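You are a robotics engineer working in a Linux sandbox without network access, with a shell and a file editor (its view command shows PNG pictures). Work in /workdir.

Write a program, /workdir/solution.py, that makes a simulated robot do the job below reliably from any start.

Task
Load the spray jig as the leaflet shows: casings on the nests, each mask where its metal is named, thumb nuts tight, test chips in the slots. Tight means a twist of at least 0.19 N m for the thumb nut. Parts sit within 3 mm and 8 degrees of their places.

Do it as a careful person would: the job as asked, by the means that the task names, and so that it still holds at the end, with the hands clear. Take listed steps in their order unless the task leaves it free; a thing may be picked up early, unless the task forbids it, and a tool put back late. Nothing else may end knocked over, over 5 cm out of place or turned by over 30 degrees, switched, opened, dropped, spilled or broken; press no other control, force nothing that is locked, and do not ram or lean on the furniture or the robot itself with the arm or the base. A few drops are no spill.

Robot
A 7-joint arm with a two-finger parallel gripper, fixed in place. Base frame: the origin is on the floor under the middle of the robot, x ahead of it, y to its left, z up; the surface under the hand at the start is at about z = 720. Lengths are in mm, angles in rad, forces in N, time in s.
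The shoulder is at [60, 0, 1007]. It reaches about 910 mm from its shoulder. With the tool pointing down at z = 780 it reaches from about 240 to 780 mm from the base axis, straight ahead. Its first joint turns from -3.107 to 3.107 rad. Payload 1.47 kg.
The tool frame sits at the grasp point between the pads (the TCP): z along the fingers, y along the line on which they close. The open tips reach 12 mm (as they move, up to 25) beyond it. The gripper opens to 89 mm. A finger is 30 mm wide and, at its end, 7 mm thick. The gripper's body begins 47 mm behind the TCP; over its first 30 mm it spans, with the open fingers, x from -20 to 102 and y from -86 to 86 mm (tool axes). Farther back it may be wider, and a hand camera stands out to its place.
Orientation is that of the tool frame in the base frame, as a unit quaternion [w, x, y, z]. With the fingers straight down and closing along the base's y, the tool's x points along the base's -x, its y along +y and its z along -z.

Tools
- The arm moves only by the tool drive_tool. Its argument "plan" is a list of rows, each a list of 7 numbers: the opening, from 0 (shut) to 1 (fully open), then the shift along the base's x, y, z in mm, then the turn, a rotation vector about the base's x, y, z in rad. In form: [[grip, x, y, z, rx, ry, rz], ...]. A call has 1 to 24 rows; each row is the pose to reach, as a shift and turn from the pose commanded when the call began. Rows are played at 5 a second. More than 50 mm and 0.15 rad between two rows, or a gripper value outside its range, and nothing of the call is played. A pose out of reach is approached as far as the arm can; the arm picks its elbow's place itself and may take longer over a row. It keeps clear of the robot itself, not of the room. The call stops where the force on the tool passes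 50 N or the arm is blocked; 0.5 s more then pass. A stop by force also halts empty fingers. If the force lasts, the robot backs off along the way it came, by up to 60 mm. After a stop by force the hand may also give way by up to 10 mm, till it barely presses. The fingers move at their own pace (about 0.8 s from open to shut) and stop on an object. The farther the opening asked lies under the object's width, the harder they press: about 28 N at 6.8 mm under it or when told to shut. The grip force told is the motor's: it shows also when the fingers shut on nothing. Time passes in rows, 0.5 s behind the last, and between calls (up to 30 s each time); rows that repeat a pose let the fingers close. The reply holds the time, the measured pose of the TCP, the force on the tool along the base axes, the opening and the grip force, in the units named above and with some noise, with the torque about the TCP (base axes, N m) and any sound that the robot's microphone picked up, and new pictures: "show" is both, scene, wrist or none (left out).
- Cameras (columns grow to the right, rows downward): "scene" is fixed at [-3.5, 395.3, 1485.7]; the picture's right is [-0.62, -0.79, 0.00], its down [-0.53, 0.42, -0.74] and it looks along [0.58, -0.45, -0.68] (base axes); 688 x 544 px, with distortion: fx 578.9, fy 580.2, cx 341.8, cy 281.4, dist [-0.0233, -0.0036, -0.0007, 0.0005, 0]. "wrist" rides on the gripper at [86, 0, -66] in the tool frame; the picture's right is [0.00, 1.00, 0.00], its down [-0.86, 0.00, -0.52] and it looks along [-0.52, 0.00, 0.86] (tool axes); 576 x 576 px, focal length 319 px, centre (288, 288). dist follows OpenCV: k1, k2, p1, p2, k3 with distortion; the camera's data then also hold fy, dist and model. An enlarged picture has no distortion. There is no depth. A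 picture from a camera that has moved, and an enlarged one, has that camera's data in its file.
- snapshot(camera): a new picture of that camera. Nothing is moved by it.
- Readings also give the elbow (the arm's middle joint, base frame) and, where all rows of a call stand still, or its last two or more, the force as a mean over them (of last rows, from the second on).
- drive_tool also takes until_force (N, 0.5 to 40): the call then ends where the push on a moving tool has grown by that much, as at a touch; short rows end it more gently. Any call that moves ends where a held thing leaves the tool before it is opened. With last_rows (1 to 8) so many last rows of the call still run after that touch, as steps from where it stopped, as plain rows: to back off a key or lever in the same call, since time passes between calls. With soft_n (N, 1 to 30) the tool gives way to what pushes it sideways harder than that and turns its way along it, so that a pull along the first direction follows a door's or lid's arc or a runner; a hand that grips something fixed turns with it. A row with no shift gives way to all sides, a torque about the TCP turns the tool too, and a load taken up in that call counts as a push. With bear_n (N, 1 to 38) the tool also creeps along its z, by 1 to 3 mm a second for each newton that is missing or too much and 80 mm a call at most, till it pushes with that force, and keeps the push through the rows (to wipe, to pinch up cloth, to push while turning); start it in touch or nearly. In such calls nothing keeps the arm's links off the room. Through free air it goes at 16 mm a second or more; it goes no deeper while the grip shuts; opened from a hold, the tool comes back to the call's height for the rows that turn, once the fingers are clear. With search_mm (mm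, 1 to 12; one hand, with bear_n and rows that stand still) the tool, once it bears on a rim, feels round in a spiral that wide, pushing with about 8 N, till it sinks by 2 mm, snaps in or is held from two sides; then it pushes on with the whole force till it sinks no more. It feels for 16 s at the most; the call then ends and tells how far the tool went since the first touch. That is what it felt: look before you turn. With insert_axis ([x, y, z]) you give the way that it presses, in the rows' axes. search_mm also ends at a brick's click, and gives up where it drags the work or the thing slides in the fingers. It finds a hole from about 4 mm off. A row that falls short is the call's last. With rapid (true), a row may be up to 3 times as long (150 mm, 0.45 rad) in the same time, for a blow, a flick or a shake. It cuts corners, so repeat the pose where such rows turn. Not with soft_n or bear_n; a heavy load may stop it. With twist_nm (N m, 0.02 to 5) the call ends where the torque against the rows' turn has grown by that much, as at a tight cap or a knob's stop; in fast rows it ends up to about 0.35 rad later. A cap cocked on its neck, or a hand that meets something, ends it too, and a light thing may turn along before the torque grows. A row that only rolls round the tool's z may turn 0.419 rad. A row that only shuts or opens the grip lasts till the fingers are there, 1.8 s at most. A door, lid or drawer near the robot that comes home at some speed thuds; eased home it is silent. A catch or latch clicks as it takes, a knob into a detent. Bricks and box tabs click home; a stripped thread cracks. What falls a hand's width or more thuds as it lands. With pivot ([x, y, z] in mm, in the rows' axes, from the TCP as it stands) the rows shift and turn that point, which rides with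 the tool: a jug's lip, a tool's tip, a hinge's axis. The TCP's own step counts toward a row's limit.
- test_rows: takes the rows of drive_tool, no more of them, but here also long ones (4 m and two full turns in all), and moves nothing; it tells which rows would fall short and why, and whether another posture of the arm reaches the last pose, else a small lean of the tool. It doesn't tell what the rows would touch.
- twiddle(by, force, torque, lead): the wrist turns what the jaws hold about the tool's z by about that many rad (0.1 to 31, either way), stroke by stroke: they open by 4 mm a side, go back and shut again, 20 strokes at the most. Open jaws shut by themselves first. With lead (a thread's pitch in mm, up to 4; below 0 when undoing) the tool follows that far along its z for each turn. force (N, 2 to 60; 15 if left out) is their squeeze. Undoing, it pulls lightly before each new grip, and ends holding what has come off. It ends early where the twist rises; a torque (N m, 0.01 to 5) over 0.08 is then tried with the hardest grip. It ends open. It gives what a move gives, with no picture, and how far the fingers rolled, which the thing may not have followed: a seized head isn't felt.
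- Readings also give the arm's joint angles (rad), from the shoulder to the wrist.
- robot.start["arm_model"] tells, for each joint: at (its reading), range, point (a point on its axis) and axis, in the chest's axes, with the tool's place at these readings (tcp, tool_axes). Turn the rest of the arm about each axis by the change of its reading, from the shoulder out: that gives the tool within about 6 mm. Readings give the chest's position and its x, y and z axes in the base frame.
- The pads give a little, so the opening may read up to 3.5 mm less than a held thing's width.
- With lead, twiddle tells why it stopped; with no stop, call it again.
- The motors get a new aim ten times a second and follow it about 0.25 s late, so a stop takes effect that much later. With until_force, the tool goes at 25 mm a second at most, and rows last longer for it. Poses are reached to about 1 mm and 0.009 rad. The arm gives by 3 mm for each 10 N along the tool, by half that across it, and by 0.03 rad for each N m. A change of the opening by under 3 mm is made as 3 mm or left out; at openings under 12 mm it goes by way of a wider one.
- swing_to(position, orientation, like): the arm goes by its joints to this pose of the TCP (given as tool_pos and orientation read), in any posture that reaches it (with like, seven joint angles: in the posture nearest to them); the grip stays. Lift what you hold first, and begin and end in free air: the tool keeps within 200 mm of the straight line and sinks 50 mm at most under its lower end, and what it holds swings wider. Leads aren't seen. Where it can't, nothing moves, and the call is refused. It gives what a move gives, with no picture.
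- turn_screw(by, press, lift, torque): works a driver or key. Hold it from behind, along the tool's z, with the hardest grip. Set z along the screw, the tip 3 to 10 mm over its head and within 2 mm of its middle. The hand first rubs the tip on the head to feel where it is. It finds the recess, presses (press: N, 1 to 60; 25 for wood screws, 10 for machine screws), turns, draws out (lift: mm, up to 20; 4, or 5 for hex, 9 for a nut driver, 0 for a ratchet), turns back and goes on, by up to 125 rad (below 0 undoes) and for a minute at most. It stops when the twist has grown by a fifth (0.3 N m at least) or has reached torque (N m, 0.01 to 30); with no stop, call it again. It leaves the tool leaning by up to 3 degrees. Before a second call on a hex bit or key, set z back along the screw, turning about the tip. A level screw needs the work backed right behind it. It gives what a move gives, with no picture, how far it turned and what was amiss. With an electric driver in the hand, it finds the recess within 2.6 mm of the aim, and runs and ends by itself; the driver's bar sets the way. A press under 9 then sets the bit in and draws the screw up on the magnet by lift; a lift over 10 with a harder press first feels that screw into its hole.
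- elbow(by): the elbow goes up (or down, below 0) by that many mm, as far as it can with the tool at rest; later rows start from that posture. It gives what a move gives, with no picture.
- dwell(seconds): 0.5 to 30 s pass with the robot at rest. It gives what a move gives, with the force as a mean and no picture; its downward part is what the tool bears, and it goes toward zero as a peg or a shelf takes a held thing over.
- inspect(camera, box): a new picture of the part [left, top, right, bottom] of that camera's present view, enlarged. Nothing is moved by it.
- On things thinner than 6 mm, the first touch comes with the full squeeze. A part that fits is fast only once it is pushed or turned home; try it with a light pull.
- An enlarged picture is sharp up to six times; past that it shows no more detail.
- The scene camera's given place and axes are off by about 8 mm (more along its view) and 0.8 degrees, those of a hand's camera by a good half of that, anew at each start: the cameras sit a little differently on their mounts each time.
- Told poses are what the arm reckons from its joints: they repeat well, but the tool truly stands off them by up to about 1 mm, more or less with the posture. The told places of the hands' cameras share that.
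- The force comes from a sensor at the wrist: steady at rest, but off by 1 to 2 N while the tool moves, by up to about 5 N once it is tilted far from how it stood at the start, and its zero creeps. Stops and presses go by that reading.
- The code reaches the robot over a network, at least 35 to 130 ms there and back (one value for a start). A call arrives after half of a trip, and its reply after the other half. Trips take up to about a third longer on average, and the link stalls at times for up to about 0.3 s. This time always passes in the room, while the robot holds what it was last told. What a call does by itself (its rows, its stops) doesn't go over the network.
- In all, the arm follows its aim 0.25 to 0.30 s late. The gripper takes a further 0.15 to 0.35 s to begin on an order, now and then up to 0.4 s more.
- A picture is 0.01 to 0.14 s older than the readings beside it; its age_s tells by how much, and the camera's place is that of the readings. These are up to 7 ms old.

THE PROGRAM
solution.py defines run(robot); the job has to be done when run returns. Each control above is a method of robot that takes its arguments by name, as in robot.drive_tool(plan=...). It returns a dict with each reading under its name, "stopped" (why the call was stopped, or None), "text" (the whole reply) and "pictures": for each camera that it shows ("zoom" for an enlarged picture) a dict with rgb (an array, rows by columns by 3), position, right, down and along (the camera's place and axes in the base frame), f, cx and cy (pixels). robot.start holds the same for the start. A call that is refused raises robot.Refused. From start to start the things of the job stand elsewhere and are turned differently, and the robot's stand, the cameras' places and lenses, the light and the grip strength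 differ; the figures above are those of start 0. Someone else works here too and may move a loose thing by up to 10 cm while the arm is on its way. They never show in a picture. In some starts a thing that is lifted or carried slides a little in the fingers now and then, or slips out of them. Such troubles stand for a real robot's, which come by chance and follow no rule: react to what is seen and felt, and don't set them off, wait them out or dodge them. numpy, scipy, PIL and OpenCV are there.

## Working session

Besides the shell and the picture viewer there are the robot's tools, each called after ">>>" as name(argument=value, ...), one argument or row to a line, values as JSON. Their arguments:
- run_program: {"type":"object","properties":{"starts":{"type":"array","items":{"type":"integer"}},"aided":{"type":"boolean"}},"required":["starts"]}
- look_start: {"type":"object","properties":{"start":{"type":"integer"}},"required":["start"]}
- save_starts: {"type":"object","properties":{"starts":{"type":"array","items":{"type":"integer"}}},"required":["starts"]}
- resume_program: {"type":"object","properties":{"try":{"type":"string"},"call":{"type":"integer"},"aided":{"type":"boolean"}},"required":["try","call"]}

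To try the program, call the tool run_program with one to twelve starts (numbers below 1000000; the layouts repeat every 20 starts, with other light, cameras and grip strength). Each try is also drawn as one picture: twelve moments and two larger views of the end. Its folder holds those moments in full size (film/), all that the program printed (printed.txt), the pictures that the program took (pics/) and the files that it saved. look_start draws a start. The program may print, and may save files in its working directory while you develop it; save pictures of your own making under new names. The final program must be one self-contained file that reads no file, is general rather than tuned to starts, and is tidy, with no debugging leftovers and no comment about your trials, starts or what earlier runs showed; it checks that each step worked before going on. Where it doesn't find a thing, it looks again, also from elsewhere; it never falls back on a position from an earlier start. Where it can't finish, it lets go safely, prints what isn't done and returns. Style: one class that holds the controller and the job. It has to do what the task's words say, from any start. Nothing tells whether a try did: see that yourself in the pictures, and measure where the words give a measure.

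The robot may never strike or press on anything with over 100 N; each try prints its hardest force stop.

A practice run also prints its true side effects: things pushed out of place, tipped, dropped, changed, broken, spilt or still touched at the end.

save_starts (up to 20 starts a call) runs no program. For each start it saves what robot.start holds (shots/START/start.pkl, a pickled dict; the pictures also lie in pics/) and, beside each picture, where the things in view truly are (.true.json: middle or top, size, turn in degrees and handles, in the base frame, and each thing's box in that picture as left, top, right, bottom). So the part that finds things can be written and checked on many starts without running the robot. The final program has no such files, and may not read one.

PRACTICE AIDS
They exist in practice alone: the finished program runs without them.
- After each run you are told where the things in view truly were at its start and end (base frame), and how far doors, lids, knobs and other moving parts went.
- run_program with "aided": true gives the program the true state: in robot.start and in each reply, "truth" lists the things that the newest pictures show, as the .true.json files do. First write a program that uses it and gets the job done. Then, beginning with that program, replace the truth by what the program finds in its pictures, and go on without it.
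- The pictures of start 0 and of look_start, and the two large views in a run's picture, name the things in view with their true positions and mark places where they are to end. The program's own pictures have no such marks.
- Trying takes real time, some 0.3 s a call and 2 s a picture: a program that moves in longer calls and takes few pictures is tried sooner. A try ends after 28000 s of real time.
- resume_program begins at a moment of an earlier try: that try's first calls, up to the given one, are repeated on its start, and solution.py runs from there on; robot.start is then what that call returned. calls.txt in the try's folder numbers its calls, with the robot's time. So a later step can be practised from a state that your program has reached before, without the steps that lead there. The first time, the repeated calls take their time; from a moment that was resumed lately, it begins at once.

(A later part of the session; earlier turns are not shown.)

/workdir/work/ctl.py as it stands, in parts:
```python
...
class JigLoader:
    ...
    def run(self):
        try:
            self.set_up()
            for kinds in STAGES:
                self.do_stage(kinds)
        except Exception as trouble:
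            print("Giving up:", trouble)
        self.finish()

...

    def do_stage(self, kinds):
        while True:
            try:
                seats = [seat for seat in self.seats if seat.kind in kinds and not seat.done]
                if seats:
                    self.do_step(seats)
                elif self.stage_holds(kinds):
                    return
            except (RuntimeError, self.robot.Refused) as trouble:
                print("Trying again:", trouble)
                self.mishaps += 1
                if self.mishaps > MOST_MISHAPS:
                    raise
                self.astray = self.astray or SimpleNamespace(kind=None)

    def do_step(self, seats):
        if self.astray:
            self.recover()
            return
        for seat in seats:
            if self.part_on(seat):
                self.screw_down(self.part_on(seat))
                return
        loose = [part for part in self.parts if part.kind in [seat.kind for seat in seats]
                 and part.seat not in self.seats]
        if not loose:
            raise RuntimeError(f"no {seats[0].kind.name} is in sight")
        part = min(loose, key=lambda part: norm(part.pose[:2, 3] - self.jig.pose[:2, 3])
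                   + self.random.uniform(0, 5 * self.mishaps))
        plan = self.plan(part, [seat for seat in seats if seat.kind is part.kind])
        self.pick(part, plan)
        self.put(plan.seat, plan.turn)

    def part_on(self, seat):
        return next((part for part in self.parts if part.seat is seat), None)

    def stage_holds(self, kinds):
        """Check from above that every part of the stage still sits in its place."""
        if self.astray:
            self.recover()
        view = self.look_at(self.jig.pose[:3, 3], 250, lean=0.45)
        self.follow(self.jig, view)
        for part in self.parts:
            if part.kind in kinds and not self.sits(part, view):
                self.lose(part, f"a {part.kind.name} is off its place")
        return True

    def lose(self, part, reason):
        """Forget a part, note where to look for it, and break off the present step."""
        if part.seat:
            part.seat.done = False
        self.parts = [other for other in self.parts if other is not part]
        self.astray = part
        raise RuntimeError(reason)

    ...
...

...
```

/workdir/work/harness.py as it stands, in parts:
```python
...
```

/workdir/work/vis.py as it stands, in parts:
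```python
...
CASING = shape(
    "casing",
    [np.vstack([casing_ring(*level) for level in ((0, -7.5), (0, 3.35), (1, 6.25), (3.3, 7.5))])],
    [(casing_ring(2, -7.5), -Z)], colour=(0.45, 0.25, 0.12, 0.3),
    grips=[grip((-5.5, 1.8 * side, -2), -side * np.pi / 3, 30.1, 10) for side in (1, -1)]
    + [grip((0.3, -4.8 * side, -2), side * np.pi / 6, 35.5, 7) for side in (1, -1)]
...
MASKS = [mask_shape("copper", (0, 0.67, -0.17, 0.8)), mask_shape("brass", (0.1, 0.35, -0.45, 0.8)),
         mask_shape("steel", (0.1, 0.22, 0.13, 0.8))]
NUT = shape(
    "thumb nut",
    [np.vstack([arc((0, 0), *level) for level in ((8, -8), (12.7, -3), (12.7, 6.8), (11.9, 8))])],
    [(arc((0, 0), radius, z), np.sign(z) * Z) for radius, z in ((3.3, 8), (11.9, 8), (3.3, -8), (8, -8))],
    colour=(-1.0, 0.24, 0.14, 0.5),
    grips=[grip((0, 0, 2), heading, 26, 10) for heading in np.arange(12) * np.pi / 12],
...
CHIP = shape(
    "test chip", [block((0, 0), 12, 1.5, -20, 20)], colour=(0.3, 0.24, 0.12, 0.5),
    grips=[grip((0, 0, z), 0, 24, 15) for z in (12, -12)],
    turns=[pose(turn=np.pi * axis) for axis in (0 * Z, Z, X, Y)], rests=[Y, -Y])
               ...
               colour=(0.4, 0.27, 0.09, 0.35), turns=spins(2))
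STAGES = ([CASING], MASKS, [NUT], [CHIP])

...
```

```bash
            areas = stats[:, cv2.CC_STAT_AREA] * (np.arange(count) > 0)
            rows, columns = np.nonzero((areas > max(0.15 * areas.max(), 500))[labels])
            points.append(onto_level(view, np.column_stack([columns, rows]), self.level))
        points = np.vstack(points)[:, :2].astype(np.float32)
        points = points[norm(points, axis=1) < 1100]
        if len(points) < 500:
            return None
        return np.column_stack([cv2.boxPoints(cv2.minAreaRect(points)), np.full(4, self.level)])

    def find_mat(self):
        picture = self.robot.start["pictures"]["scene"]
        self.mat = self.mat_in([make_view(picture, self.told_camera(picture))])
        if self.mat is None:
            # Take what lies within reach ahead, and let the hand's camera go over it.
            self.mat = rectangle((self.shoulder[0] + 520, 0), 200, 430, self.level)
        self.jaws(FULL_OPENING)
        self.move(self.viewpoint(self.mat.mean(axis=0), 330))

    def overview(self, shift=(0, 0, 0), lean=0.3):
        """Pictures from high over the mat, from one end of it to the other."""
        length = max((self.mat[1] - self.mat[0], self.mat[2] - self.mat[1]), key=norm)
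        spots = [self.mat.mean(axis=0) + share * length + shift for share in (-0.29, 0, 0.29)]
        if norm(spots[0] - self.aim[:3, 3]) > norm(spots[-1] - self.aim[:3, 3]):
            spots.reverse()
        if self.opening < FULL_OPENING:
            self.jaws(FULL_OPENING)
        return [self.look_at(spot, 330, lean=lean) for spot in spots]

    def find_jig(self):
        """Find the jig, and use it to measure how the hand's camera truly sits on its mount."""
        for shift in (0 * X, -70 * X, 40 * X):
            views = self.overview(shift)
            best = SimpleNamespace(score=0)
            for view, rise in product(views, (-20, 0, 20)):
                spot = onto_level(view, view.centre * (1, 0.76), self.level + rise)[0]
                _, guess = scan(view, JIG, [pose(spot, yaw * Z) for yaw in np.arange(0, np.pi, 0.06)], 150)[0]
                for turn in spins(2):
                    found, score = refine([view], JIG, guess @ turn, (10, 10, 15, 0.01, 0.01, 0.05), 6)
                    if score > best.score:
                        best = SimpleNamespace(score=score, pose=frame(found[:3, 3], found[:3, 1], Z), view=view)
            if best.score > 0.7 and self.calibrate(best.pose, best.view):
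                for view in views:
                    view.camera = view.tool @ self.mount
                self.mat = self.mat_in(views)
                return
        raise RuntimeError("the jig was not found")

    def calibrate(self, jig, first_view):
        views = [first_view] + [self.look_at(jig[:3, 3], 215, heading, lean)
                                for heading, lean in ((-1.4, 0), (0, 0.55), (0, -0.2), (1.4, 0))]
        mount = self.mount

        def placing(index, values):
            camera = views[index].tool @ mount @ pose(values[4:7], values[7:])
            return inv(camera) @ nudged(jig, values[:3], values[3] * Z)

        for reach in (14, 6, 2):
            values, score = adjust(views, JIG, placing, (10, 10, 15, 0.03, 6, 6, 6, 0.012, 0.012, 0.012), reach)
            jig, mount = nudged(jig, values[:3], values[3] * Z), mount @ pose(values[4:7], values[7:])
        if score < 0.75:
            return False
        self.mount, self.level = mount, jig[2, 3]
        self.jig = SimpleNamespace(kind=JIG, pose=jig)
        first_view.camera = first_view.tool @ mount
        self.lay_out_seats(first_view)
        return True

    def lay_out_seats(self, view):
        """Each station's label has the colour of the metal that it names."""
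        labels = [colour_of(view, [apply(self.jig.pose, rectangle((LABEL_X, y), 5, 24, 10.2))]) for y in STATIONS]
        masks = min(permutations(MASKS), key=lambda order: sum(
            norm(label[1:] - mask.colour[1:3]) for label, mask in zip(labels, order)))
        for y, mask in zip(STATIONS, masks):
            self.seats += [make_seat(CASING, self.jig, turn @ pose((28, y * turn[1, 1], 21.5)), 10.5) for turn in spins(2)]
            self.seats += [make_seat(mask, self.jig, pose((0, y, 21)), 19),
                           make_seat(NUT, self.jig, pose((0, y, 45.5)), 1.5)]
        self.seats += [make_seat(CHIP, self.jig, pose((0, y, 32)), 13.7) for y in SLOTS]

    def follow(self, base, view):
        """Bring the pose of the jig or the holder, and of what sits on it, up to date."""
        view = without(view, [solid for part in self.parts for solid in solids_of(part)])
        found, score = refine([view], base.kind, base.pose, (1.5, 1.5, 0.3, 0, 0, 0.008), 2.5)
        if score < 0.25:
            return False
        for part in self.parts:
            if part.seat and part.seat.base is base:
                part.pose = found @ inv(base.pose) @ part.pose
        base.pose = found
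        return True

    def candidates(self, view, kind, guesses, spacing=50):
        """Spots in the view where the thing's colour and outline show: (score, pose), best first."""
        alike = cv2.blur((colour_gap(colours(view), kind.colour) < 2) * view.clear.astype(np.float32), (13, 13))
        alike = cv2.dilate(alike, np.ones((spacing, spacing), np.uint8))
        found = []
        for spot in lattice(self.mat.min(axis=0) - (100, 75, 0), self.mat.max(axis=0) + (25, 75, 0), spacing):
            if sample(alike, project(view, spot)[None, None], cv2.BORDER_CONSTANT)[0, 0] > 0.4:
                score, guess = scan(view, kind, [nudged(guess, spot) for guess in guesses], 0.58 * spacing)[0]
                if score > 0.45 and colour_gap(colour_of(view, [apply(guess, kind.points)]), kind.colour) < 2.6:
                    found.append((score, guess))
        return sorted(found, key=lambda entry: -entry[0])

    def is_new(self, kind, found):
        """Whether a thing could stand so without being inside one that is known."""
        cores = [apply(inv(found), thing.pose[:3, 3]) for thing in (self.holder, *self.parts) if thing]
        return all(np.any(np.abs(core) > kind.points.max(axis=0) + 2) for core in cores)

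    def find_upright(self, views, kind, count):
        """Poses of up to count things of a kind that stand upright beside the jig."""
        guesses = [resting(kind, -Z, yaw, 0 * Z) for yaw in yaws(kind)]
        entries = [(score, guess, view) for view in views for score, guess in self.candidates(view, kind, guesses)]
        jig, poses = self.jig.kind.points, []
        for score, guess, view in sorted(entries, key=lambda entry: -entry[0]):
            at = apply(inv(self.jig.pose), guess[:3, 3])
            on_jig = np.all((at > jig.min(axis=0))[:2] & (at < jig.max(axis=0))[:2])
            if len(poses) == count or score < 0.68 or on_jig or not self.is_new(kind, guess):
                continue
            if all(norm((guess - other)[:3, 3]) > 22 for other in poses):
                found, score = refine([view], kind, guess, (5, 5, 0, 0, 0, 0.15), 4)
                if score > 0.7:
                    poses.append(found)
        return poses

    def lacking(self, kind):
        return sum(seat.kind is kind for seat in self.seats) - sum(part.kind is kind for part in self.parts)

    def take_stock(self):
        """Find anew every part that is not on the jig; look from elsewhere while any is lacking."""
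        self.parts = [part for part in self.parts if part.seat in self.seats or part.inspected]
        for shift, lean in ((0 * X, 0.3), (-110 * X, 0.3), (50 * X, 0.55)):
            views = self.overview(shift, lean)
            self.find_jig_again(views[1])
            self.find_holder(views)
            for kind in (*MASKS, CASING, NUT):
                if self.lacking(kind):
                    for found in self.find_upright(views, kind, self.lacking(kind)):
                        self.add_part(kind, found)
            for kind in (*MASKS, CASING, NUT, CHIP):
                if self.lacking(kind):
                    self.search_odd(views, kind)
            if not any(self.lacking(seat.kind) for seat in self.seats):
                return

    def find_jig_again(self, view):
        """Catch up with a jig that has been pushed farther than following it allows for."""
        view = without(view, [solid for part in self.parts for solid in solids_of(part)])
        spread = (5, 5, 0, 0, 0, 0.05)
        before = refine([view], JIG, self.jig.pose, spread, 4)
        _, guess = scan(view, JIG, [nudged(self.jig.pose, turn=yaw * Z) for yaw in np.arange(-0.9, 0.9, 0.05)], 110)[0]
        found, score = max(before, refine([view], JIG, guess, spread, 6), key=lambda entry: entry[1])
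        if score > 0.3:
            for part in self.parts:
                if part.seat in self.seats:
                    part.pose = found @ inv(self.jig.pose) @ part.pose
            self.jig.pose = found

    def find_holder(self, views):
        """Find the chips' holder, and see which of its slots have a chip."""
        if not self.holder:
            for found in self.find_upright(views, HOLDER, 1):
                self.holder = SimpleNamespace(kind=HOLDER, pose=found)
                self.holder_seats = [make_seat(CHIP, self.holder, pose((x, 0, 14)), 15) for x in (-25, 25)]
        empty = [seat for seat in self.holder_seats if not self.part_on(seat)]
        if empty and self.lacking(CHIP):
            view = self.look_at(self.holder.pose[:3, 3], 190, lean=-0.15)
            self.follow(self.holder, view)
            for seat in empty:
                found, score = refine([view], CHIP_HEAD, pose_of(seat), (1, 1, 0, 0, 0, 0.03), 2)
                if score > 0.62 and self.lacking(CHIP):
                    self.add_part(CHIP, found, seat)

    def add_part(self, kind, found, seat=None, inspected=False):
        self.parts.append(SimpleNamespace(kind=kind, pose=found, seat=seat, inspected=inspected))

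    def search_odd(self, views, kind):
        """Look for parts that lie askew, upside down or on top of something."""
        guesses = all_ways(kind, 5 * Z)[::5]
        entries = [entry for view in views for entry in self.candidates(
            without(view, [solid for part in self.parts if part.kind is kind for solid in solids_of(part)]),
            kind, guesses, 70)]
        tried = []
        for _, guess in sorted(entries, key=lambda entry: -entry[0]):
            spot = guess[:3, 3]
            if self.lacking(kind) and len(tried) < 4 and self.is_new(kind, guess) and all(
                    norm(spot - other) > 35 for other in tried):
                tried.append(spot)
                self.search_near(kind, spot, 30)

    def search_near(self, kind, spot, reach):
        """Look at a spot from three sides for a part that lies any way. Tells if it was found."""
        spot = np.array([spot[0], spot[1], self.level + 10])
        if self.opening < FULL_OPENING:
            self.jaws(FULL_OPENING)
        ahead = np.arctan2(spot[1], spot[0])
        views = [self.look_at(spot, 190, ahead + heading, lean) for heading, lean in ((-1.1, 0), (0, 0.45), (1.1, 0))]
        found = self.identify(views, kind, spot, reach)
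        if found is None:
            return False
        self.add_part(kind, found, inspected=True)
        part = self.parts[-1]
        for seat in self.seats + self.holder_seats:
            if seat.kind is kind and not self.part_on(seat) and self.is_seated(kind, found, seat):
                part.seat, seat.done = seat, kind is not NUT
        return True

    def identify(self, views, kind, spot, reach):
        """The pose of a part near the spot that all the views bear out, or None."""
        guesses, fits = all_ways(kind, spot), []
        known = [solid for part in self.parts if part.kind is kind for solid in solids_of(part)]
        for view in views:
            eye = view.camera[:3, 3]
            for _, guess in scan(without(view, known), kind, guesses, reach)[:8]:
                ray = (guess[:3, 3] - eye) / (guess[2, 3] - eye[2])
                slid = [nudged(guess, ray * (z - guess[2, 3])) for z in self.level + np.arange(-6, 56, 5)]
                found = max(slid, key=lambda trial: sum(
                    scan(other, kind, [trial], 3)[0][0] for other in views if other is not view))
                for span in (6, 2.5):
                    found, score = refine(views, kind, found, (5, 5, 5, 0.3, 0.3, 0.3), span)
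                colour = np.median([colour_of(other, [apply(found, kind.points)]) for other in views], axis=0)
                if self.is_new(kind, found) and colour_gap(colour, kind.colour) < 3:
                    fits.append((score, found))
        score, found = max(fits, key=lambda entry: entry[0], default=(0, None))
        return found if score > 0.62 else None

    def is_seated(self, kind, found, seat):
        wanted = pose_of(seat)
        if kind is NUT:
            # A nut may be anywhere along its thread.
            wanted = nudged(wanted, np.clip(found[2, 3] - wanted[2, 3], -6, 0) * Z)
        distance, turn = misfit(kind, found, wanted)
        return distance < 2.2 and turn < 0.1

    def sits(self, part, view):
        """Whether the view shows the part in its seat."""
        kind = CHIP_HEAD if part.kind is CHIP else part.kind
        above = [solid for other in self.parts if other is not part and other.pose[2, 3] > part.pose[2, 3] + 5
                 for solid in solids_of(other)]
        found, score = refine([without(view, above)], kind, part.pose, (2, 2, 0.7, 0.04, 0.04, 0.1), 3)
        return score > 0.55 and self.is_seated(part.kind, found, part.seat)

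    def see_in_hand(self):
        """Measure how the held part lies in the fingers. Tells whether that succeeded."""
        held = self.held
        kind, expected = held.part.kind, self.tool @ held.inside
        wrist = self.robot.start["pictures"]["wrist"]
        uv = project(make_view(wrist, self.tool @ self.mount), apply(expected, kind.points))
        half = int(min(np.ptp(uv, axis=0).max() / 2 + 30, 280))
        middle = np.clip((uv.min(axis=0) + uv.max(axis=0)) / 2, half, wrist["rgb"].shape[0] - half).astype(int)
        view = self.look([int(edge) for edge in (*(middle - half), *(middle + half))])
        across, along = self.tool[:3, 1], self.tool[:3, 2]
        guesses = [nudged(expected, slide * along, turn * across)
                   for slide in (0, 4, 8, -4) for turn in np.arange(-0.75, 0.8, 0.15)]
        starts = [expected] + [guess for _, guess in scan(view, kind, guesses, 9, along)[:4]]
        fits = [refine([view], kind, start, (2, 1, 2, 0.03, 0.08, 0.05), 2, self.tool) for start in starts]
        best = int(np.argmax([score + 0.05 * (index == 0) for index, (_, score) in enumerate(fits)]))
        found, score = fits[best]
        if score > 0.5:
            held.inside = inv(self.tool) @ found
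        held.part.pose = self.tool @ held.inside
        return score > 0.5

    # ------------------------------------------------------------ planning

    def free_spots(self, part, count=3):
        """Spots on the mat with room for the part and the hand, nearest to the part first."""
        height = self.height_map(part.kind.radius + 30, but=part)
        spots = lattice(self.mat.min(axis=0) + (35, 35, 0), self.mat.max(axis=0) - (35, 35, 0), 12)
        stretch = np.maximum(norm(spots[:, :2] - self.shoulder[:2], axis=1) - WRIST_REACH + 80, 0)
        cost = norm(spots - part.pose[:3, 3], axis=1) + 10 * stretch + 100 * (height(spots) - self.level)
        chosen = []
        for spot in spots[np.argsort(cost)]:
            if len(chosen) < count and all(norm(spot - other) > 60 for other in chosen):
                chosen.append(spot * (1, 1, 0) + self.level * Z)
        return chosen

    def stopovers(self, part):
        """Places where a part may be set down to be gripped anew, each with its cost."""
        kind = part.kind
        found = [(seat, turn, 6.0) for seat in self.holder_seats
                 if kind is CHIP and not self.part_on(seat) for turn in kind.turns]
        for rank, spot in enumerate(self.free_spots(part)):
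            found += [(make_seat(kind, None, resting(kind, down, yaw, spot)), np.eye(4),
                       10 + 0.3 * rank + 8 * (down[2] > -0.5))
                      for down in kind.rests for yaw in np.arange(12) * np.pi / 6]
        return found

    def plan(self, part, seats):
        """The easiest grip on a part that also serves for putting it on a seat, or on the way to one."""
        holds = []
        for hold, side in product(part.kind.grips, (1, -1)):
            across = side * part.pose[:3, :3] @ hold.axis
            if abs(across[2]) < 0.7:
                plumb = frame(apply(part.pose, hold.centre), across, across * across[2] - Z)
                holds += [(hold, plumb @ pose(turn=lean * Y)) for lean in np.arange(-0.64, 1.3, 0.08)]
        goals = [(seat, turn, -norm(pose_of(seat)[:2, 3]) / 500) for seat in seats for turn in part.kind.turns]
        height = self.height_map(2, but=part)
        for goals in (goals, self.stopovers(part)):
            plan = holds and self.best_plan(part, holds, goals, height)
            if plan:
                return plan
        self.lose(part, f"there is no way to grip the {part.kind.name}")

    def best_plan(self, part, holds, goals, height):
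        picks = np.array([tool for _, tool in holds])
        puts = np.array([pose_of(seat) @ turn @ inv(part.pose) for seat, turn, _ in goals])[None] @ picks[:, None]
        costs = self.strain(picks)[:, None] + self.strain(puts) + [cost for _, _, cost in goals]
        costs += 0.05 * np.abs(wrapped(heading_of(puts) - heading_of(picks)[:, None]))
        costs += self.random.uniform(0, 0.02 * self.mishaps, costs.shape)
        screwed = part.kind is NUT and goals[0][0] in self.seats
        if screwed:
            costs[puts[..., 2, 2] > -np.cos(0.045)] = np.inf
        best = None
        for index in np.argsort(costs, axis=None)[:1500]:
            pick, goal = np.unravel_index(index, costs.shape)
            if costs[pick, goal] >= (best.cost if best else np.inf):
                break
            hold, (seat, turn, _) = holds[pick][0], goals[goal]
            offset, cost = self.best_bite(part, hold, picks[pick], puts[pick, goal], height, screwed)
            cost += costs[pick, goal] + self.strain(picks[pick] @ offset) + self.strain(puts[pick, goal] @ offset)
            cost -= self.strain(picks[pick]) + self.strain(puts[pick, goal])
            if cost < (best.cost if best else np.inf):
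                best = SimpleNamespace(cost=cost, width=hold.width, seat=seat, turn=turn,
                                       inside=inv(picks[pick] @ offset) @ part.pose)
        return best

    def is_thin(self, part):
        return np.ptp(apply(part.pose, part.kind.points)[:, 2]) < 7

    def best_bite(self, part, hold, pick, put, height, centred):
        """Where on the pads to take the part so that the hand is clear at both ends of the move."""
        tip = reach_of_tips(hold.width)
        side = 0 if centred else 12
        offsets = lattice((-side, 0, -tip - 4), (side, 0, -tip + 12), 1)
        offsets = offsets[offsets[:, 0] % 3 == 0]
        wall = apply(inv(pick) @ part.pose, hold.wall) - offsets[:, None]
        bitten = hold.length * ((np.abs(wall[..., 0]) < 15) & (wall[..., 2] < tip)).mean(axis=1)
        costs = 0.25 * np.maximum(10 - bitten, 0) + 0.03 * (hold.length - bitten) + 0.03 * np.abs(offsets[:, 0])
        costs += 0.004 * offsets[:, 2] + 0.1
        cloud = np.vstack([hand_points(hold.width), hand_points(hold.width + ROOM_TO_GRIP)])
        usable = np.flatnonzero(bitten > 2.5)
        gap = 0.0 if self.is_thin(part) or CHIP is part.kind else 1.7
        for tool in (pick, put):
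            points = apply(tool, cloud)
            points = points[points[:, 2] < height(points).max() + 45] + offsets[usable, None] @ tool[:3, :3].T
            usable = usable[(points[..., 2] - height(points)).min(axis=1, initial=99) > gap]
        if not len(usable):
            return np.eye(4), np.inf
        best = usable[costs[usable].argmin()]
        return pose(offsets[best]), costs[best]

    # ------------------------------------------------------------ picking and putting

    def pick(self, part, plan):
        tool = part.pose @ inv(plan.inside)
        back = unit(Z - tool[:3, 1] * tool[2, 1])
        self.opening = plan.width + ROOM_TO_GRIP
        self.travel(nudged(tool, 42 * back))
        self.see_again(part, self.look())
        tool = part.pose @ inv(plan.inside)
        self.move(nudged(tool, 30 * back))
        self.feel_to(nudged(tool, 5 * back), 5)
        beyond = 2.5 if self.is_thin(part) else 0
        if self.feel_to(nudged(tool, -beyond * back)) > beyond + 2.5:
            self.lose(part, f"the fingers met something beside the {part.kind.name}")
        self.jaws(plan.width - 9)
        if abs(self.reading["opening"] - plan.width + 0.5) > 3:
            self.jaws(plan.width + ROOM_TO_GRIP)
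            self.lose(part, f"the fingers did not close on the {part.kind.name}")
        inside = inv(self.tool) @ part.pose
        inside[1, 3] = plan.inside[1, 3]
        self.held = SimpleNamespace(part=part, width=plan.width, inside=inside)
        part.seat = None

    def see_again(self, part, view):
        """Measure a part from close by, and notice if it or one beside it has been moved."""
        kind = CHIP_HEAD if part.seat and part.kind is CHIP else part.kind
        guesses = [nudged(part.pose, turn=yaw * Z) for yaw in (0, -0.12, 0.12)]
        _, guess = scan(view, kind, guesses, 4)[0]
        fits = [refine([view], kind, start, (3, 3, 0, 0, 0, 0.1), 2) for start in (part.pose, guess)]
        found, score = max(fits, key=lambda entry: entry[1])
        if score < (0.5 if part.inspected or part.seat else 0.75):
            self.lose(part, f"the {part.kind.name} is not as it was")
        part.pose = found
        for other in self.parts:
            inside = sample(view.clear, project(view, apply(other.pose, other.kind.points))[None], cv2.BORDER_CONSTANT)
            if not other.seat and other is not part and inside.all() and scan(view, other.kind, [other.pose], 4)[0][0] < 0.3:
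                self.lose(other, f"a {other.kind.name} has been moved")

    def put(self, seat, turn):
        """Carry the held part to a seat, lower it in by feel, let go and see that it sits."""
        held, part = self.held, self.held.part
        self.carry(pose_of(seat) @ turn @ inv(held.inside))
        hover = self.aim
        for offset in np.vstack([0 * Z, 0 * Z, arc((0, 0), 1.0, 0, 90, 360, 4), arc((0, 0), 1.8, 0, 45, 315, 4)]):
            seen = self.see_in_hand()
            if seat.base:
                self.follow(seat.base, self.look())
            tool = nudged(pose_of(seat) @ turn @ inv(held.inside), pose_of(seat)[:3, :3] @ offset)
            if seat.base and not (seen and self.can_seat(seat, tool)):
                raise RuntimeError(f"the {part.kind.name} has shifted in the fingers")
            self.move(nudged(tool, max(hover[2, 3] - tool[2, 3], seat.depth + 6) * Z), 12)
            self.feel_to(nudged(tool, (seat.depth + 3) * Z), 5)
            self.feel_to(nudged(tool, -2.5 * Z))
            proud = self.tool[2, 3] - tool[2, 3]
            if not seat.base or proud < max(0.3 * seat.depth, 2.5):
                break
            self.move(nudged(self.aim, (hover[2, 3] - self.aim[2, 3]) * Z), 8)
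        else:
            raise RuntimeError(f"the {part.kind.name} does not go into its place")
        part.pose, part.seat, part.inspected = pose_of(seat) @ turn, seat if seat.base else None, False
        self.held = None
        if part.kind is NUT and part.seat:
            self.screw_down(part)
            return
        self.let_go(held.width)
        if not part.seat:
            self.lose(part, f"the {part.kind.name} was set down to be gripped anew")
        if not self.sits(part, self.look()):
            self.lose(part, f"the {part.kind.name} does not sit right")
        seat.done = True

    def can_seat(self, seat, tool):
        """Whether the hand fits in, with the part as it now lies in the fingers."""
        held = self.held
        if seat.kind is NUT and (tool[2, 2] > -np.cos(0.06) or norm((tool - pose_of(seat))[:2, 3]) > 1.8):
            return False
        lowest = self.lowest(tool, hand_points(held.width + ROOM_TO_GRIP), self.height_map(0, but=held.part))
        return np.isfinite(self.strain(tool)) and lowest < tool[2, 3] + 0.25 * seat.depth

    def let_go(self, width):
        self.jaws(width + ROOM_TO_GRIP)
        self.move(nudged(self.aim, 45 * unit(Z - self.aim[:3, 1] * self.aim[2, 1])), 15)

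    def set_aside(self):
        """Set the held part down on a free spot, as nearly upright as the hand can manage."""
        held, part = self.held, self.held.part
        part.pose = self.tool @ held.inside
        height, cloud = self.height_map(2, but=part), hand_points(held.width + ROOM_TO_GRIP)
        options = [(0.0, nudged(self.tool, (self.free_spots(part, 1)[0] - part.pose[:3, 3]) * (1, 1, 0)), 30.0)]
        for seat, turn, cost in self.stopovers(part):
            tool = pose_of(seat) @ turn @ inv(held.inside)
            if not seat.base and np.isfinite(self.strain(tool)):
                options.append((self.lowest(tool, cloud, height) - tool[2, 3], tool, cost))
        _, tool, _ = min(options, key=lambda option: max(option[0], 0) + self.strain(option[1]) + option[2])
        self.carry(tool)
        self.feel_to(nudged(self.aim, -25 * Z))
        part.pose = self.tool @ held.inside
        self.parts = [other for other in self.parts if other is not part]
        self.held, self.astray = None, part
        self.let_go(held.width)

    # ------------------------------------------------------------ the thumb nuts

    def screw_down(self, part):
        """Run a nut down its stud and tighten it."""
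        if norm((self.tool - part.pose)[:3, 3]) > 35:
            self.reach_for_nut(part)
        for _ in range(8):
            self.reading = self.robot.twiddle(by=25, torque=0.15, lead=1.0)
            self.aim, self.opening = self.tool, self.reading["opening"]
            if self.reading["stopped"] and self.tighten():
                self.let_go(26)
                part.pose = nudged(pose_of(part.seat), -5.5 * Z)
                if not self.sits(part, self.look()):
                    break
                part.seat.done = True
                return
            if not self.nut_is_there():
                break
        self.lose(part, "the thumb nut did not screw down")

    def reach_for_nut(self, part):
        tool = hand_pose(part.pose[:3, 3] + (reach_of_tips(26) - 4) * Z, np.arctan2(*part.pose[1::-1, 3]), 0)
        self.opening = 26 + ROOM_TO_GRIP
        self.travel(nudged(tool, 30 * Z))
        if self.feel_to(tool, 4) > 2.5:
            self.lose(part, "the fingers met something beside the thumb nut")

    def nut_is_there(self):
        self.jaws(17)
        return abs(self.reading["opening"] - 25.5) < 3

    def twist(self, count):
        """The mean torque with which the nut resists, over several readings."""
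        total = 0
        for _ in range(count):
            self.drive([self.aim])
            total += self.reading["ft_torque"][2]
        return total / count

    def tighten(self):
        """Turn on in small steps till the wrist feels the nut hold well over the twist asked for."""
        if self.reading["joint angles"][6] > 1.2:
            self.move(nudged(self.aim, turn=1.5 * Z))
        idle = self.twist(8)
        self.jaws(0)
        if abs(self.reading["opening"] - 25.5) > 3:
            return False
        for _ in range(24):
            self.drive([nudged(self.aim, turn=-0.04 * Z)])
            if self.reading["ft_torque"][2] - idle > 1.2 * TIGHT and self.twist(6) - idle > 1.45 * TIGHT:
                return True
        return self.twist(10) - idle > 1.25 * TIGHT


def run(robot):
    JigLoader(robot).run()
E
cat > work/harness.py <<'E'


# ======== DEV HARNESS
import pickle, time, traceback, sys, os
np.set_printoptions(precision=2, suppress=True, linewidth=200)
_LOG = open('log.txt', 'w'); _META = []
def _pp(T): return np.r_[T[:3, 3], np.degrees(Rotation.from_matrix(T[:3, :3]).as_euler('xyz'))].round(1)
def _log(*a): _LOG.write(' '.join(str(x) for x in a) + '\n'); _LOG.flush()
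_print = print
def print(*a): _log('##', *a); _print(*a)
_FITS = []
_refine = refine
def refine(views, kind, start, spread, reach=2.5, axes=np.eye(4)):
    r = _refine(views, kind, start, spread, reach, axes); _FITS.append((kind.name, start, r[0], r[1], [getattr(v, 'n', None) for v in views])); return r
def _wrap(name, after):
    f = getattr(JigLoader, name)
    def g(self, *a, **k):
        n = len(_FITS); before = self.held.inside.copy() if self.held else None
        try: r = f(self, *a, **k)
        except Exception as e:
            if not isinstance(e, RuntimeError) and not getattr(e, 'logged', 0): _log(traceback.format_exc()); _print(traceback.format_exc()[-500:]); e.logged = 1
            if name == 'see_again': _log('  see_again failed', [round(x[3], 2) for x in _FITS[n:]])
            raise
        msg = after(self, a, r, _FITS[n:], before)
        if msg is not None: _log(f'{self.reading["clock"]:.0f}/{_R.n} {name}', *msg)
        return r
    setattr(JigLoader, name, g)
def _d(a, b): return np.r_[(b - a)[:3, 3], np.degrees(turn_of(b @ inv(a)))].round(2)
def _sc(F): return np.array([x[3] for x in F])
_wrap('calibrate', lambda s, a, r, F, b: (r, s.jig and _pp(s.jig.pose), _pp(s.mount), [x.kind.name[:3] for x in s.seats if x.kind in MASKS]))
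_wrap('take_stock', lambda s, a, r, F, b: (s.mat[:, :2].round().tolist(), [(p.kind.name[:7], *_pp(p.pose)[[0, 1, 5]].round().tolist()) for p in s.parts if p.seat not in s.seats], _sc(F[:30])))
_wrap('plan', lambda s, a, r, F, b: (a[0].kind.name, _pp(a[0].pose), '->', _pp(pose_of(r.seat) @ r.turn), 'w', r.width, 'cost %.2f' % r.cost, 'in', r.inside[:3, 3].round(1), 'head/lean', [(round(float(heading_of(T)), 2), round(float(np.arcsin(T[2, 0])), 2)) for T in (a[0].pose @ inv(r.inside), pose_of(r.seat) @ r.turn @ inv(r.inside))]))
_wrap('see_again', lambda s, a, r, F, b: (_d(F[0][1], a[0].pose), _sc(F)))
_wrap('pick', lambda s, a, r, F, b: ('op', s.reading['opening'], s.reading['gripper_force'], 'err', _d(a[1].inside, s.held.inside)))
_wrap('see_in_hand', lambda s, a, r, F, b: (_d(b, s.held.inside), _sc(F)))
_wrap('follow', lambda s, a, r, F, b: (_d(F[0][1], F[0][2]), _sc(F)))
_wrap('sits', lambda s, a, r, F, b: (r, _d(F[0][1], F[0][2]), _sc(F)))
_wrap('feel_to', lambda s, a, r, F, b: (_d(a[0], s.tool), s.reading['contact_force'], bool(s.reading['stopped'])) if len(a) == 1 or s.reading['stopped'] else None)
_wrap('identify', lambda s, a, r, F, b: (a[1].name, a[2].round(), None if r is None else _pp(r), np.sort(_sc(F[1::2]))[::-1][:8]))
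_wrap('twist', lambda s, a, r, F, b: (round(r, 3),))
_wrap('tighten', lambda s, a, r, F, b: (r, _pp(s.tool), s.reading['opening']))
_wrap('set_aside', lambda s, a, r, F, b: (_pp(s.astray.pose),))
def _look(s, a, r, F, b):
    r.n = _R.n; _META.append(dict(n=_R.n, tool=s.tool, camera=r.camera, f=r.f, centre=r.centre, opening=s.reading['opening'], zoom=bool(a), parts=[(p.kind.name, p.pose) for p in s.parts], jig=s.jig and s.jig.pose))
_wrap('look', _look)
class _Robot:
    def __init__(s, r): s.r = r; s.n = 0; s.start = r.start; s.Refused = r.Refused
    def __getattr__(s, name):
        def call(**k):
            r = getattr(s.r, name)(**k); s.n += 1
            if name == 'twiddle': _log(f'{r["clock"]:.0f}/{s.n} twiddle', r['tool_pos'], r.get('fingers rolled'), r.get('strokes'), r['contact_force'], 'q7', r['joint angles'][6], 'op', r['opening'], r['stopped'])
            elif r.get('stopped') and 'until_force' not in k: _log('STOP', r['tool_pos'], r['contact_force'], r['stopped'])
            if 'sound' in r and r['sound']: _log('sound', r['sound'])
            return r
        return call
def run(robot):
    global _R
    _R = _Robot(robot); j = JigLoader(_R); t = time.process_time()
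    if 'HOOK' in globals(): HOOK(j)
    j.run(); _log('cpu', round(time.process_time() - t))
    pickle.dump((_META, _FITS), open('meta.pkl', 'wb'))
E
cat > work/mk.sh <<'E'
cd /workdir; cat work/vis.py work/ctl.py work/harness.py $1 > solution.py; python3 -c "
import os; os.chdir('/tmp'); import runpy; runpy.run_path('/workdir/solution.py')"
E
sh work/mk.sh; python3 -m pyflakes solution.py 2>&1 | head
```

```text
/dev/vda        252G  2.6G   79G   4% /
000_scene.json
000_scene.png
000_wrist.json
000_wrist.png
005_wrist.json
005_wrist.png
006_zoom.json
006_zoom.png
1 3.0 s drive_tool
2 6.2 s drive_tool
3 8.6 s drive_tool
4 8.6 s snapshot
5 8.7 s inspect
python3.13: No module named pyflakes
```

>>> run_program(
  starts=[1],
)

```text
start 1: the program ran to its end; ended at 82 s after 50 calls; force stops 0; side effects: none; picture: runs/010_start1/film.png
truly, at the start (base frame, mm): white casing middle [725.0, 290.0, 735.0], turned -82.0 degrees; white casing middle [725.0, 220.0, 735.0], turned -100.0 degrees; white casing middle [655.0, 290.0, 735.0], turned -87.0 degrees; white casing middle [655.0, 220.0, 735.0], turned 82.0 degrees; white casing middle [585.0, 290.0, 735.0], turned 95.0 degrees; white casing middle [585.0, 220.0, 735.0], turned 86.0 degrees; brass spray mask middle [665.0, -402.0, 739.0], turned -88.0 degrees; steel spray mask middle [665.0, -487.0, 739.0], turned -92.0 degrees; copper spray mask middle [665.0, -317.0, 739.0], turned -89.0 degrees; test chip middle [510.0, 280.0, 751.0], turned -90.0 degrees; test chip middle [510.0, 230.0, 751.0], turned -90.0 degrees; thumb nut middle [540.0, -315.0, 736.0], turned -90.0 degrees; thumb nut middle [540.0, -377.0, 736.0], turned -90.0 degrees; thumb nut middle [540.0, -439.0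, 736.0], turned -90.0 degrees; spray jig middle [625.0, -105.0, 747.0], turned -90.0 degrees; spray jig board middle [625.0, -95.0, 733.0], turned -90.0 degrees
truly, at the end (base frame, mm): white casing middle [725.0, 290.0, 735.0], turned -82.0 degrees; white casing middle [725.0, 220.0, 735.0], turned -100.0 degrees; white casing middle [655.0, 290.0, 735.0], turned -87.0 degrees; white casing middle [602.0, -20.0, 750.0], turned 90.0 degrees; white casing middle [585.0, 290.0, 735.0], turned 95.0 degrees; white casing middle [585.0, 220.0, 735.0], turned 86.0 degrees; brass spray mask middle [665.0, -402.0, 739.0], turned -88.0 degrees; steel spray mask middle [665.0, -487.0, 739.0], turned -92.0 degrees; copper spray mask middle [665.0, -317.0, 739.0], turned -89.0 degrees; test chip middle [510.0, 280.0, 751.0], turned -90.0 degrees; test chip middle [510.0, 230.0, 751.0], turned -90.0 degrees; thumb nut middle [540.0, -315.0, 736.0], turned -90.0 degrees; thumb nut middle [540.0, -377.0, 736.0], turned -90.0 degrees; thumb nut middle [540.0, -439.0, 736.0], turned -90.0 degrees; spray jig middle [625.0, -105.0, 747.0], turned -90.0 degrees; spray jig board middle [625.0, -95.0, 733.0], turned -90.0 degrees
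Giving up: The truth value of an array with more than one element is ambiguous. Use a.any() or a.all()
Not done: casing, casing, copper mask, thumb nut, casing, casing, steel mask, thumb nut, casing, brass mask, thumb nut, test chip, test chip
```

```bash
cd /workdir && cut -c1-420 runs/010_start1/log.txt
```

```text
30/17 calibrate True [ 629.8 -105.3  727.3    0.     0.    -0.2] [ 81.7   4.8 -62.4 -31.2  -0.5  90.5] ['cop', 'ste', 'bra']
43/25 follow [-0.24 -0.81 -0.07  0.    0.   -0.09] [0.78]
43/25 take_stock [[458.0, -524.0], [787.0, -525.0], [790.0, 334.0], [461.0, 335.0]] [('test ch', 510.0, 230.0, 90.0), ('test ch', 511.0, 280.0, 90.0), ('copper ', 665.0, -318.0, 1.0), ('brass m', 665.0, -403.0, 2.0), ('steel m', 664.0, -488.0, -2.0), ('casing', 726.0, 220.0, -10.0), ('casing', 655.0, 220.0, 172.0), ('casing', 585.0, 220.0, 175.0), ('casing', 726.0, 290.0, 8.0), ('casing', 656.0, 290.0, 3.0), ('casing
43/25 plan casing [654.7 220.  734.8   0.    0.  171.6] -> [602.  -20.3 748.8   0.    0.  179.8] w 30.1 cost -0.47 in [-3.9 -4.3 19.6] head/lean [(0.38, -0.0), (0.52, -0.0)]
55/28 see_again [-0.41 -0.35  0.    0.    0.    0.04] [0.96 0.96]
59/31 feel_to [-0.12 -0.   -0.68  0.   -0.   -0.08] [0.2, 0.1, 0.2] False
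60/32 pick op 29.7 27.3 err [-0.    0.    0.31  0.11  0.02 -0.08]
69/40 see_in_hand [ 0.15  0.16 -0.79  0.2  -0.74  0.28] [0.98 0.98 0.97 0.98 0.63]
69/41 follow [-0.02  0.24  0.42  0.    0.    0.04] [0.89]
75/44 feel_to [ 0.22 -0.13  3.51  0.2   0.14  0.24] [0.0, 0.1, 0.5] True
77/47 sits True [ 0.42 -0.08  1.3  -1.02  0.12 -0.11] [0.95]
## Giving up: The truth value of an array with more than one element is ambiguous. Use a.any() or a.all()
## Not done: casing, casing, copper mask, thumb nut, casing, casing, steel mask, thumb nut, casing, brass mask, thumb nut, test chip, test chip
cpu 15
```

```bash
cd /workdir && python3 - <<'E'
import re
s=open('work/ctl.py').read()
s=s.replace('''            for kinds in STAGES:
                self.do_stage(kinds)''','''            for stage in STAGES:
                self.do_stage(stage)''')
s=s.replace("def do_stage(self, kinds):","def do_stage(self, stage):").replace("if seat.kind in kinds and not seat.done]","if seat.kind.name.endswith(stage) and not seat.done]")
s=s.replace("self.stage_holds(kinds)","self.stage_holds(stage)").replace("def stage_holds(self, kinds):","def stage_holds(self, stage):")
s=s.replace("if part.kind in kinds and not self.sits(part, view):","if part.kind.name.endswith(stage) and self.is_loaded(part) and not self.sits(part, view):")
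s=s.replace('''        loose = [part for part in self.parts if part.kind in [seat.kind for seat in seats]
                 and part.seat not in self.seats]''','''        loose = [part for part in self.parts
                 if any(seat.kind is part.kind for seat in seats) and not self.is_loaded(part)]''')
s=s.replace('''    def part_on(self, seat):''','''    def is_loaded(self, part):
        return part.seat is not None and part.seat.base is self.jig

    def part_on(self, seat):''')
s=s.replace("if part.seat in self.seats or part.inspected]","if self.is_loaded(part) or part.inspected]").replace("if part.seat in self.seats:","if self.is_loaded(part):")
s=s.replace("screwed = part.kind is NUT and goals[0][0] in self.seats","screwed = part.kind is NUT and goals[0][0].base is self.jig")
s=s.replace("y * turn[1, 1], 21.5)), 10.5)","y * turn[1, 1], 22)), 10.5)")
s=s.replace('''        for part in self.parts:
            if part.kind.name.endswith(stage) and self.is_loaded(part) and not self.sits(part, view):
                self.lose(part, f"a {part.kind.name} is off its place")
        return True''','''        for part in self.parts:
            if part.kind.name.endswith(stage) and self.is_loaded(part) and not self.sits(part, view):
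                self.lose(part, f"a {part.kind.name} is off its place")
        return True''')
open('work/ctl.py','w').write(s)
s=open('work/vis.py').read()
s=s.replace("STAGES = ([CASING], MASKS, [NUT], [CHIP])",'STAGES = ("casing", "mask", "nut", "chip")')
open('work/vis.py','w').write(s)
s=open('work/harness.py').read()
s=s.replace("for x in s.seats if x.kind in MASKS]","for x in s.seats if 'mask' in x.kind.name]").replace("for p in s.parts if p.seat not in s.seats]","for p in s.parts if not s.is_loaded(p)]")
s=s.replace("(s.mat[:, :2].round().tolist(), [(p.kind.name[:7], *_pp(p.pose)[[0, 1, 5]].round().tolist()) for","(*['%s:%.0f,%.0f,%.0f' % (p.kind.name[:3], *_pp(p.pose)[[0, 1, 5]]) for").replace("_sc(F[:30])","_sc(F[:20])")
s=s.replace("_wrap('calibrate'","_wrap('do_stage', lambda s, a, r, F, b: (a,))\n_wrap('calibrate'")
open('work/harness.py','w').write(s)
E
sh work/mk.sh
```

```text
(no output)
```

>>> run_program(
  starts=[1],
)

```text
start 1: the program ran to its end; ended at 1000 s after 463 calls; force stops 0; side effects: none; picture: runs/011_start1/film.png
truly, at the start (base frame, mm): white casing middle [725.0, 290.0, 735.0], turned -82.0 degrees; white casing middle [725.0, 220.0, 735.0], turned -100.0 degrees; white casing middle [655.0, 290.0, 735.0], turned -87.0 degrees; white casing middle [655.0, 220.0, 735.0], turned 82.0 degrees; white casing middle [585.0, 290.0, 735.0], turned 95.0 degrees; white casing middle [585.0, 220.0, 735.0], turned 86.0 degrees; brass spray mask middle [665.0, -402.0, 739.0], turned -88.0 degrees; steel spray mask middle [665.0, -487.0, 739.0], turned -92.0 degrees; copper spray mask middle [665.0, -317.0, 739.0], turned -89.0 degrees; test chip middle [510.0, 280.0, 751.0], turned -90.0 degrees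; test chip middle [510.0, 230.0, 751.0], turned -90.0 degrees; thumb nut middle [540.0, -315.0, 736.0], turned -90.0 degrees; thumb nut middle [540.0, -377.0, 736.0], turned -90.0 degrees; thumb nut middle [540.0, -439.0, 736.0], turned -90.0 degrees; spray jig middle [625.0, -105.0, 747.0], turned -90.0 degrees; spray jig board middle [625.0, -95.0, 733.0], turned -90.0 degrees
truly, at the end (base frame, mm): white casing middle [658.0, -20.0, 750.0], turned -90.0 degrees; white casing middle [658.0, -190.0, 750.0], turned -90.0 degrees; white casing middle [658.0, -105.0, 750.0], turned -89.0 degrees; white casing middle [602.0, -20.0, 750.0], turned 89.0 degrees; white casing middle [602.0, -105.0, 750.0], turned 90.0 degrees; white casing middle [602.0, -190.0, 750.0], turned 90.0 degrees; brass spray mask middle [630.0, -20.0, 749.0], turned -90.0 degrees; steel spray mask middle [630.0, -105.0, 749.0], turned -90.0 degrees; copper spray mask middle [630.0, -189.0, 749.0], turned -90.0 degrees; test chip middle [510.0, 280.0, 751.0], turned -90.0 degrees; test chip middle [510.0, 230.0, 751.0], turned -90.0 degrees; thumb nut middle [643.0, -148.0, 750.0], turned -52.0 degrees; thumb nut middle [540.0, -377.0, 736.0], turned -90.0 degrees; thumb nut middle [540.0, -439.0, 736.0], turned -90.0 degrees; spray jig middle [625.0, -105.0, 747.0], turned -90.0 degrees; spray jig board middle [625.0, -95.0, 733.0], turned -90.0 degrees
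Trying again: the thumb nut did not screw down
Trying again: there is no way to grip the thumb nut
Trying again: there is no way to grip the thumb nut
Trying again: there is no way to grip the thumb nut
Trying again: there is no way to grip the thumb nut
Trying again: there is no way to grip the thumb nut
Trying again: there is no way to grip the thumb nut
Trying again: there is no way to grip the thumb nut
Trying again: there is no way to grip the thumb nut
Trying again: there is no way to grip the thumb nut
Trying again: there is no way to grip the thumb nut
Trying again: there is no way to grip the thumb nut
Trying again: there is no way to grip the thumb nut
Trying again: there is no way to grip the thumb nut
Trying again: there is no way to grip the thumb nut
Trying again: there is no way to grip the thumb nut
Trying again: there is no way to grip the thumb nut
Trying again: there is no way to grip the thumb nut
Trying again: there is no way to grip the thumb nut
Trying again: there is no way to grip the thumb nut
Trying again: there is no way to grip the thumb nut
Trying again: there is no way to grip the thumb nut
Trying again: there is no way to grip the thumb nut
Trying again: there is no way to grip the thumb nut
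Trying again: there is no way to grip the thumb nut
Trying again: there is no way to grip the thumb nut
Giving up: there is no way to grip the thumb nut
Not done: thumb nut, thumb nut, thumb nut, test chip, test chip
```

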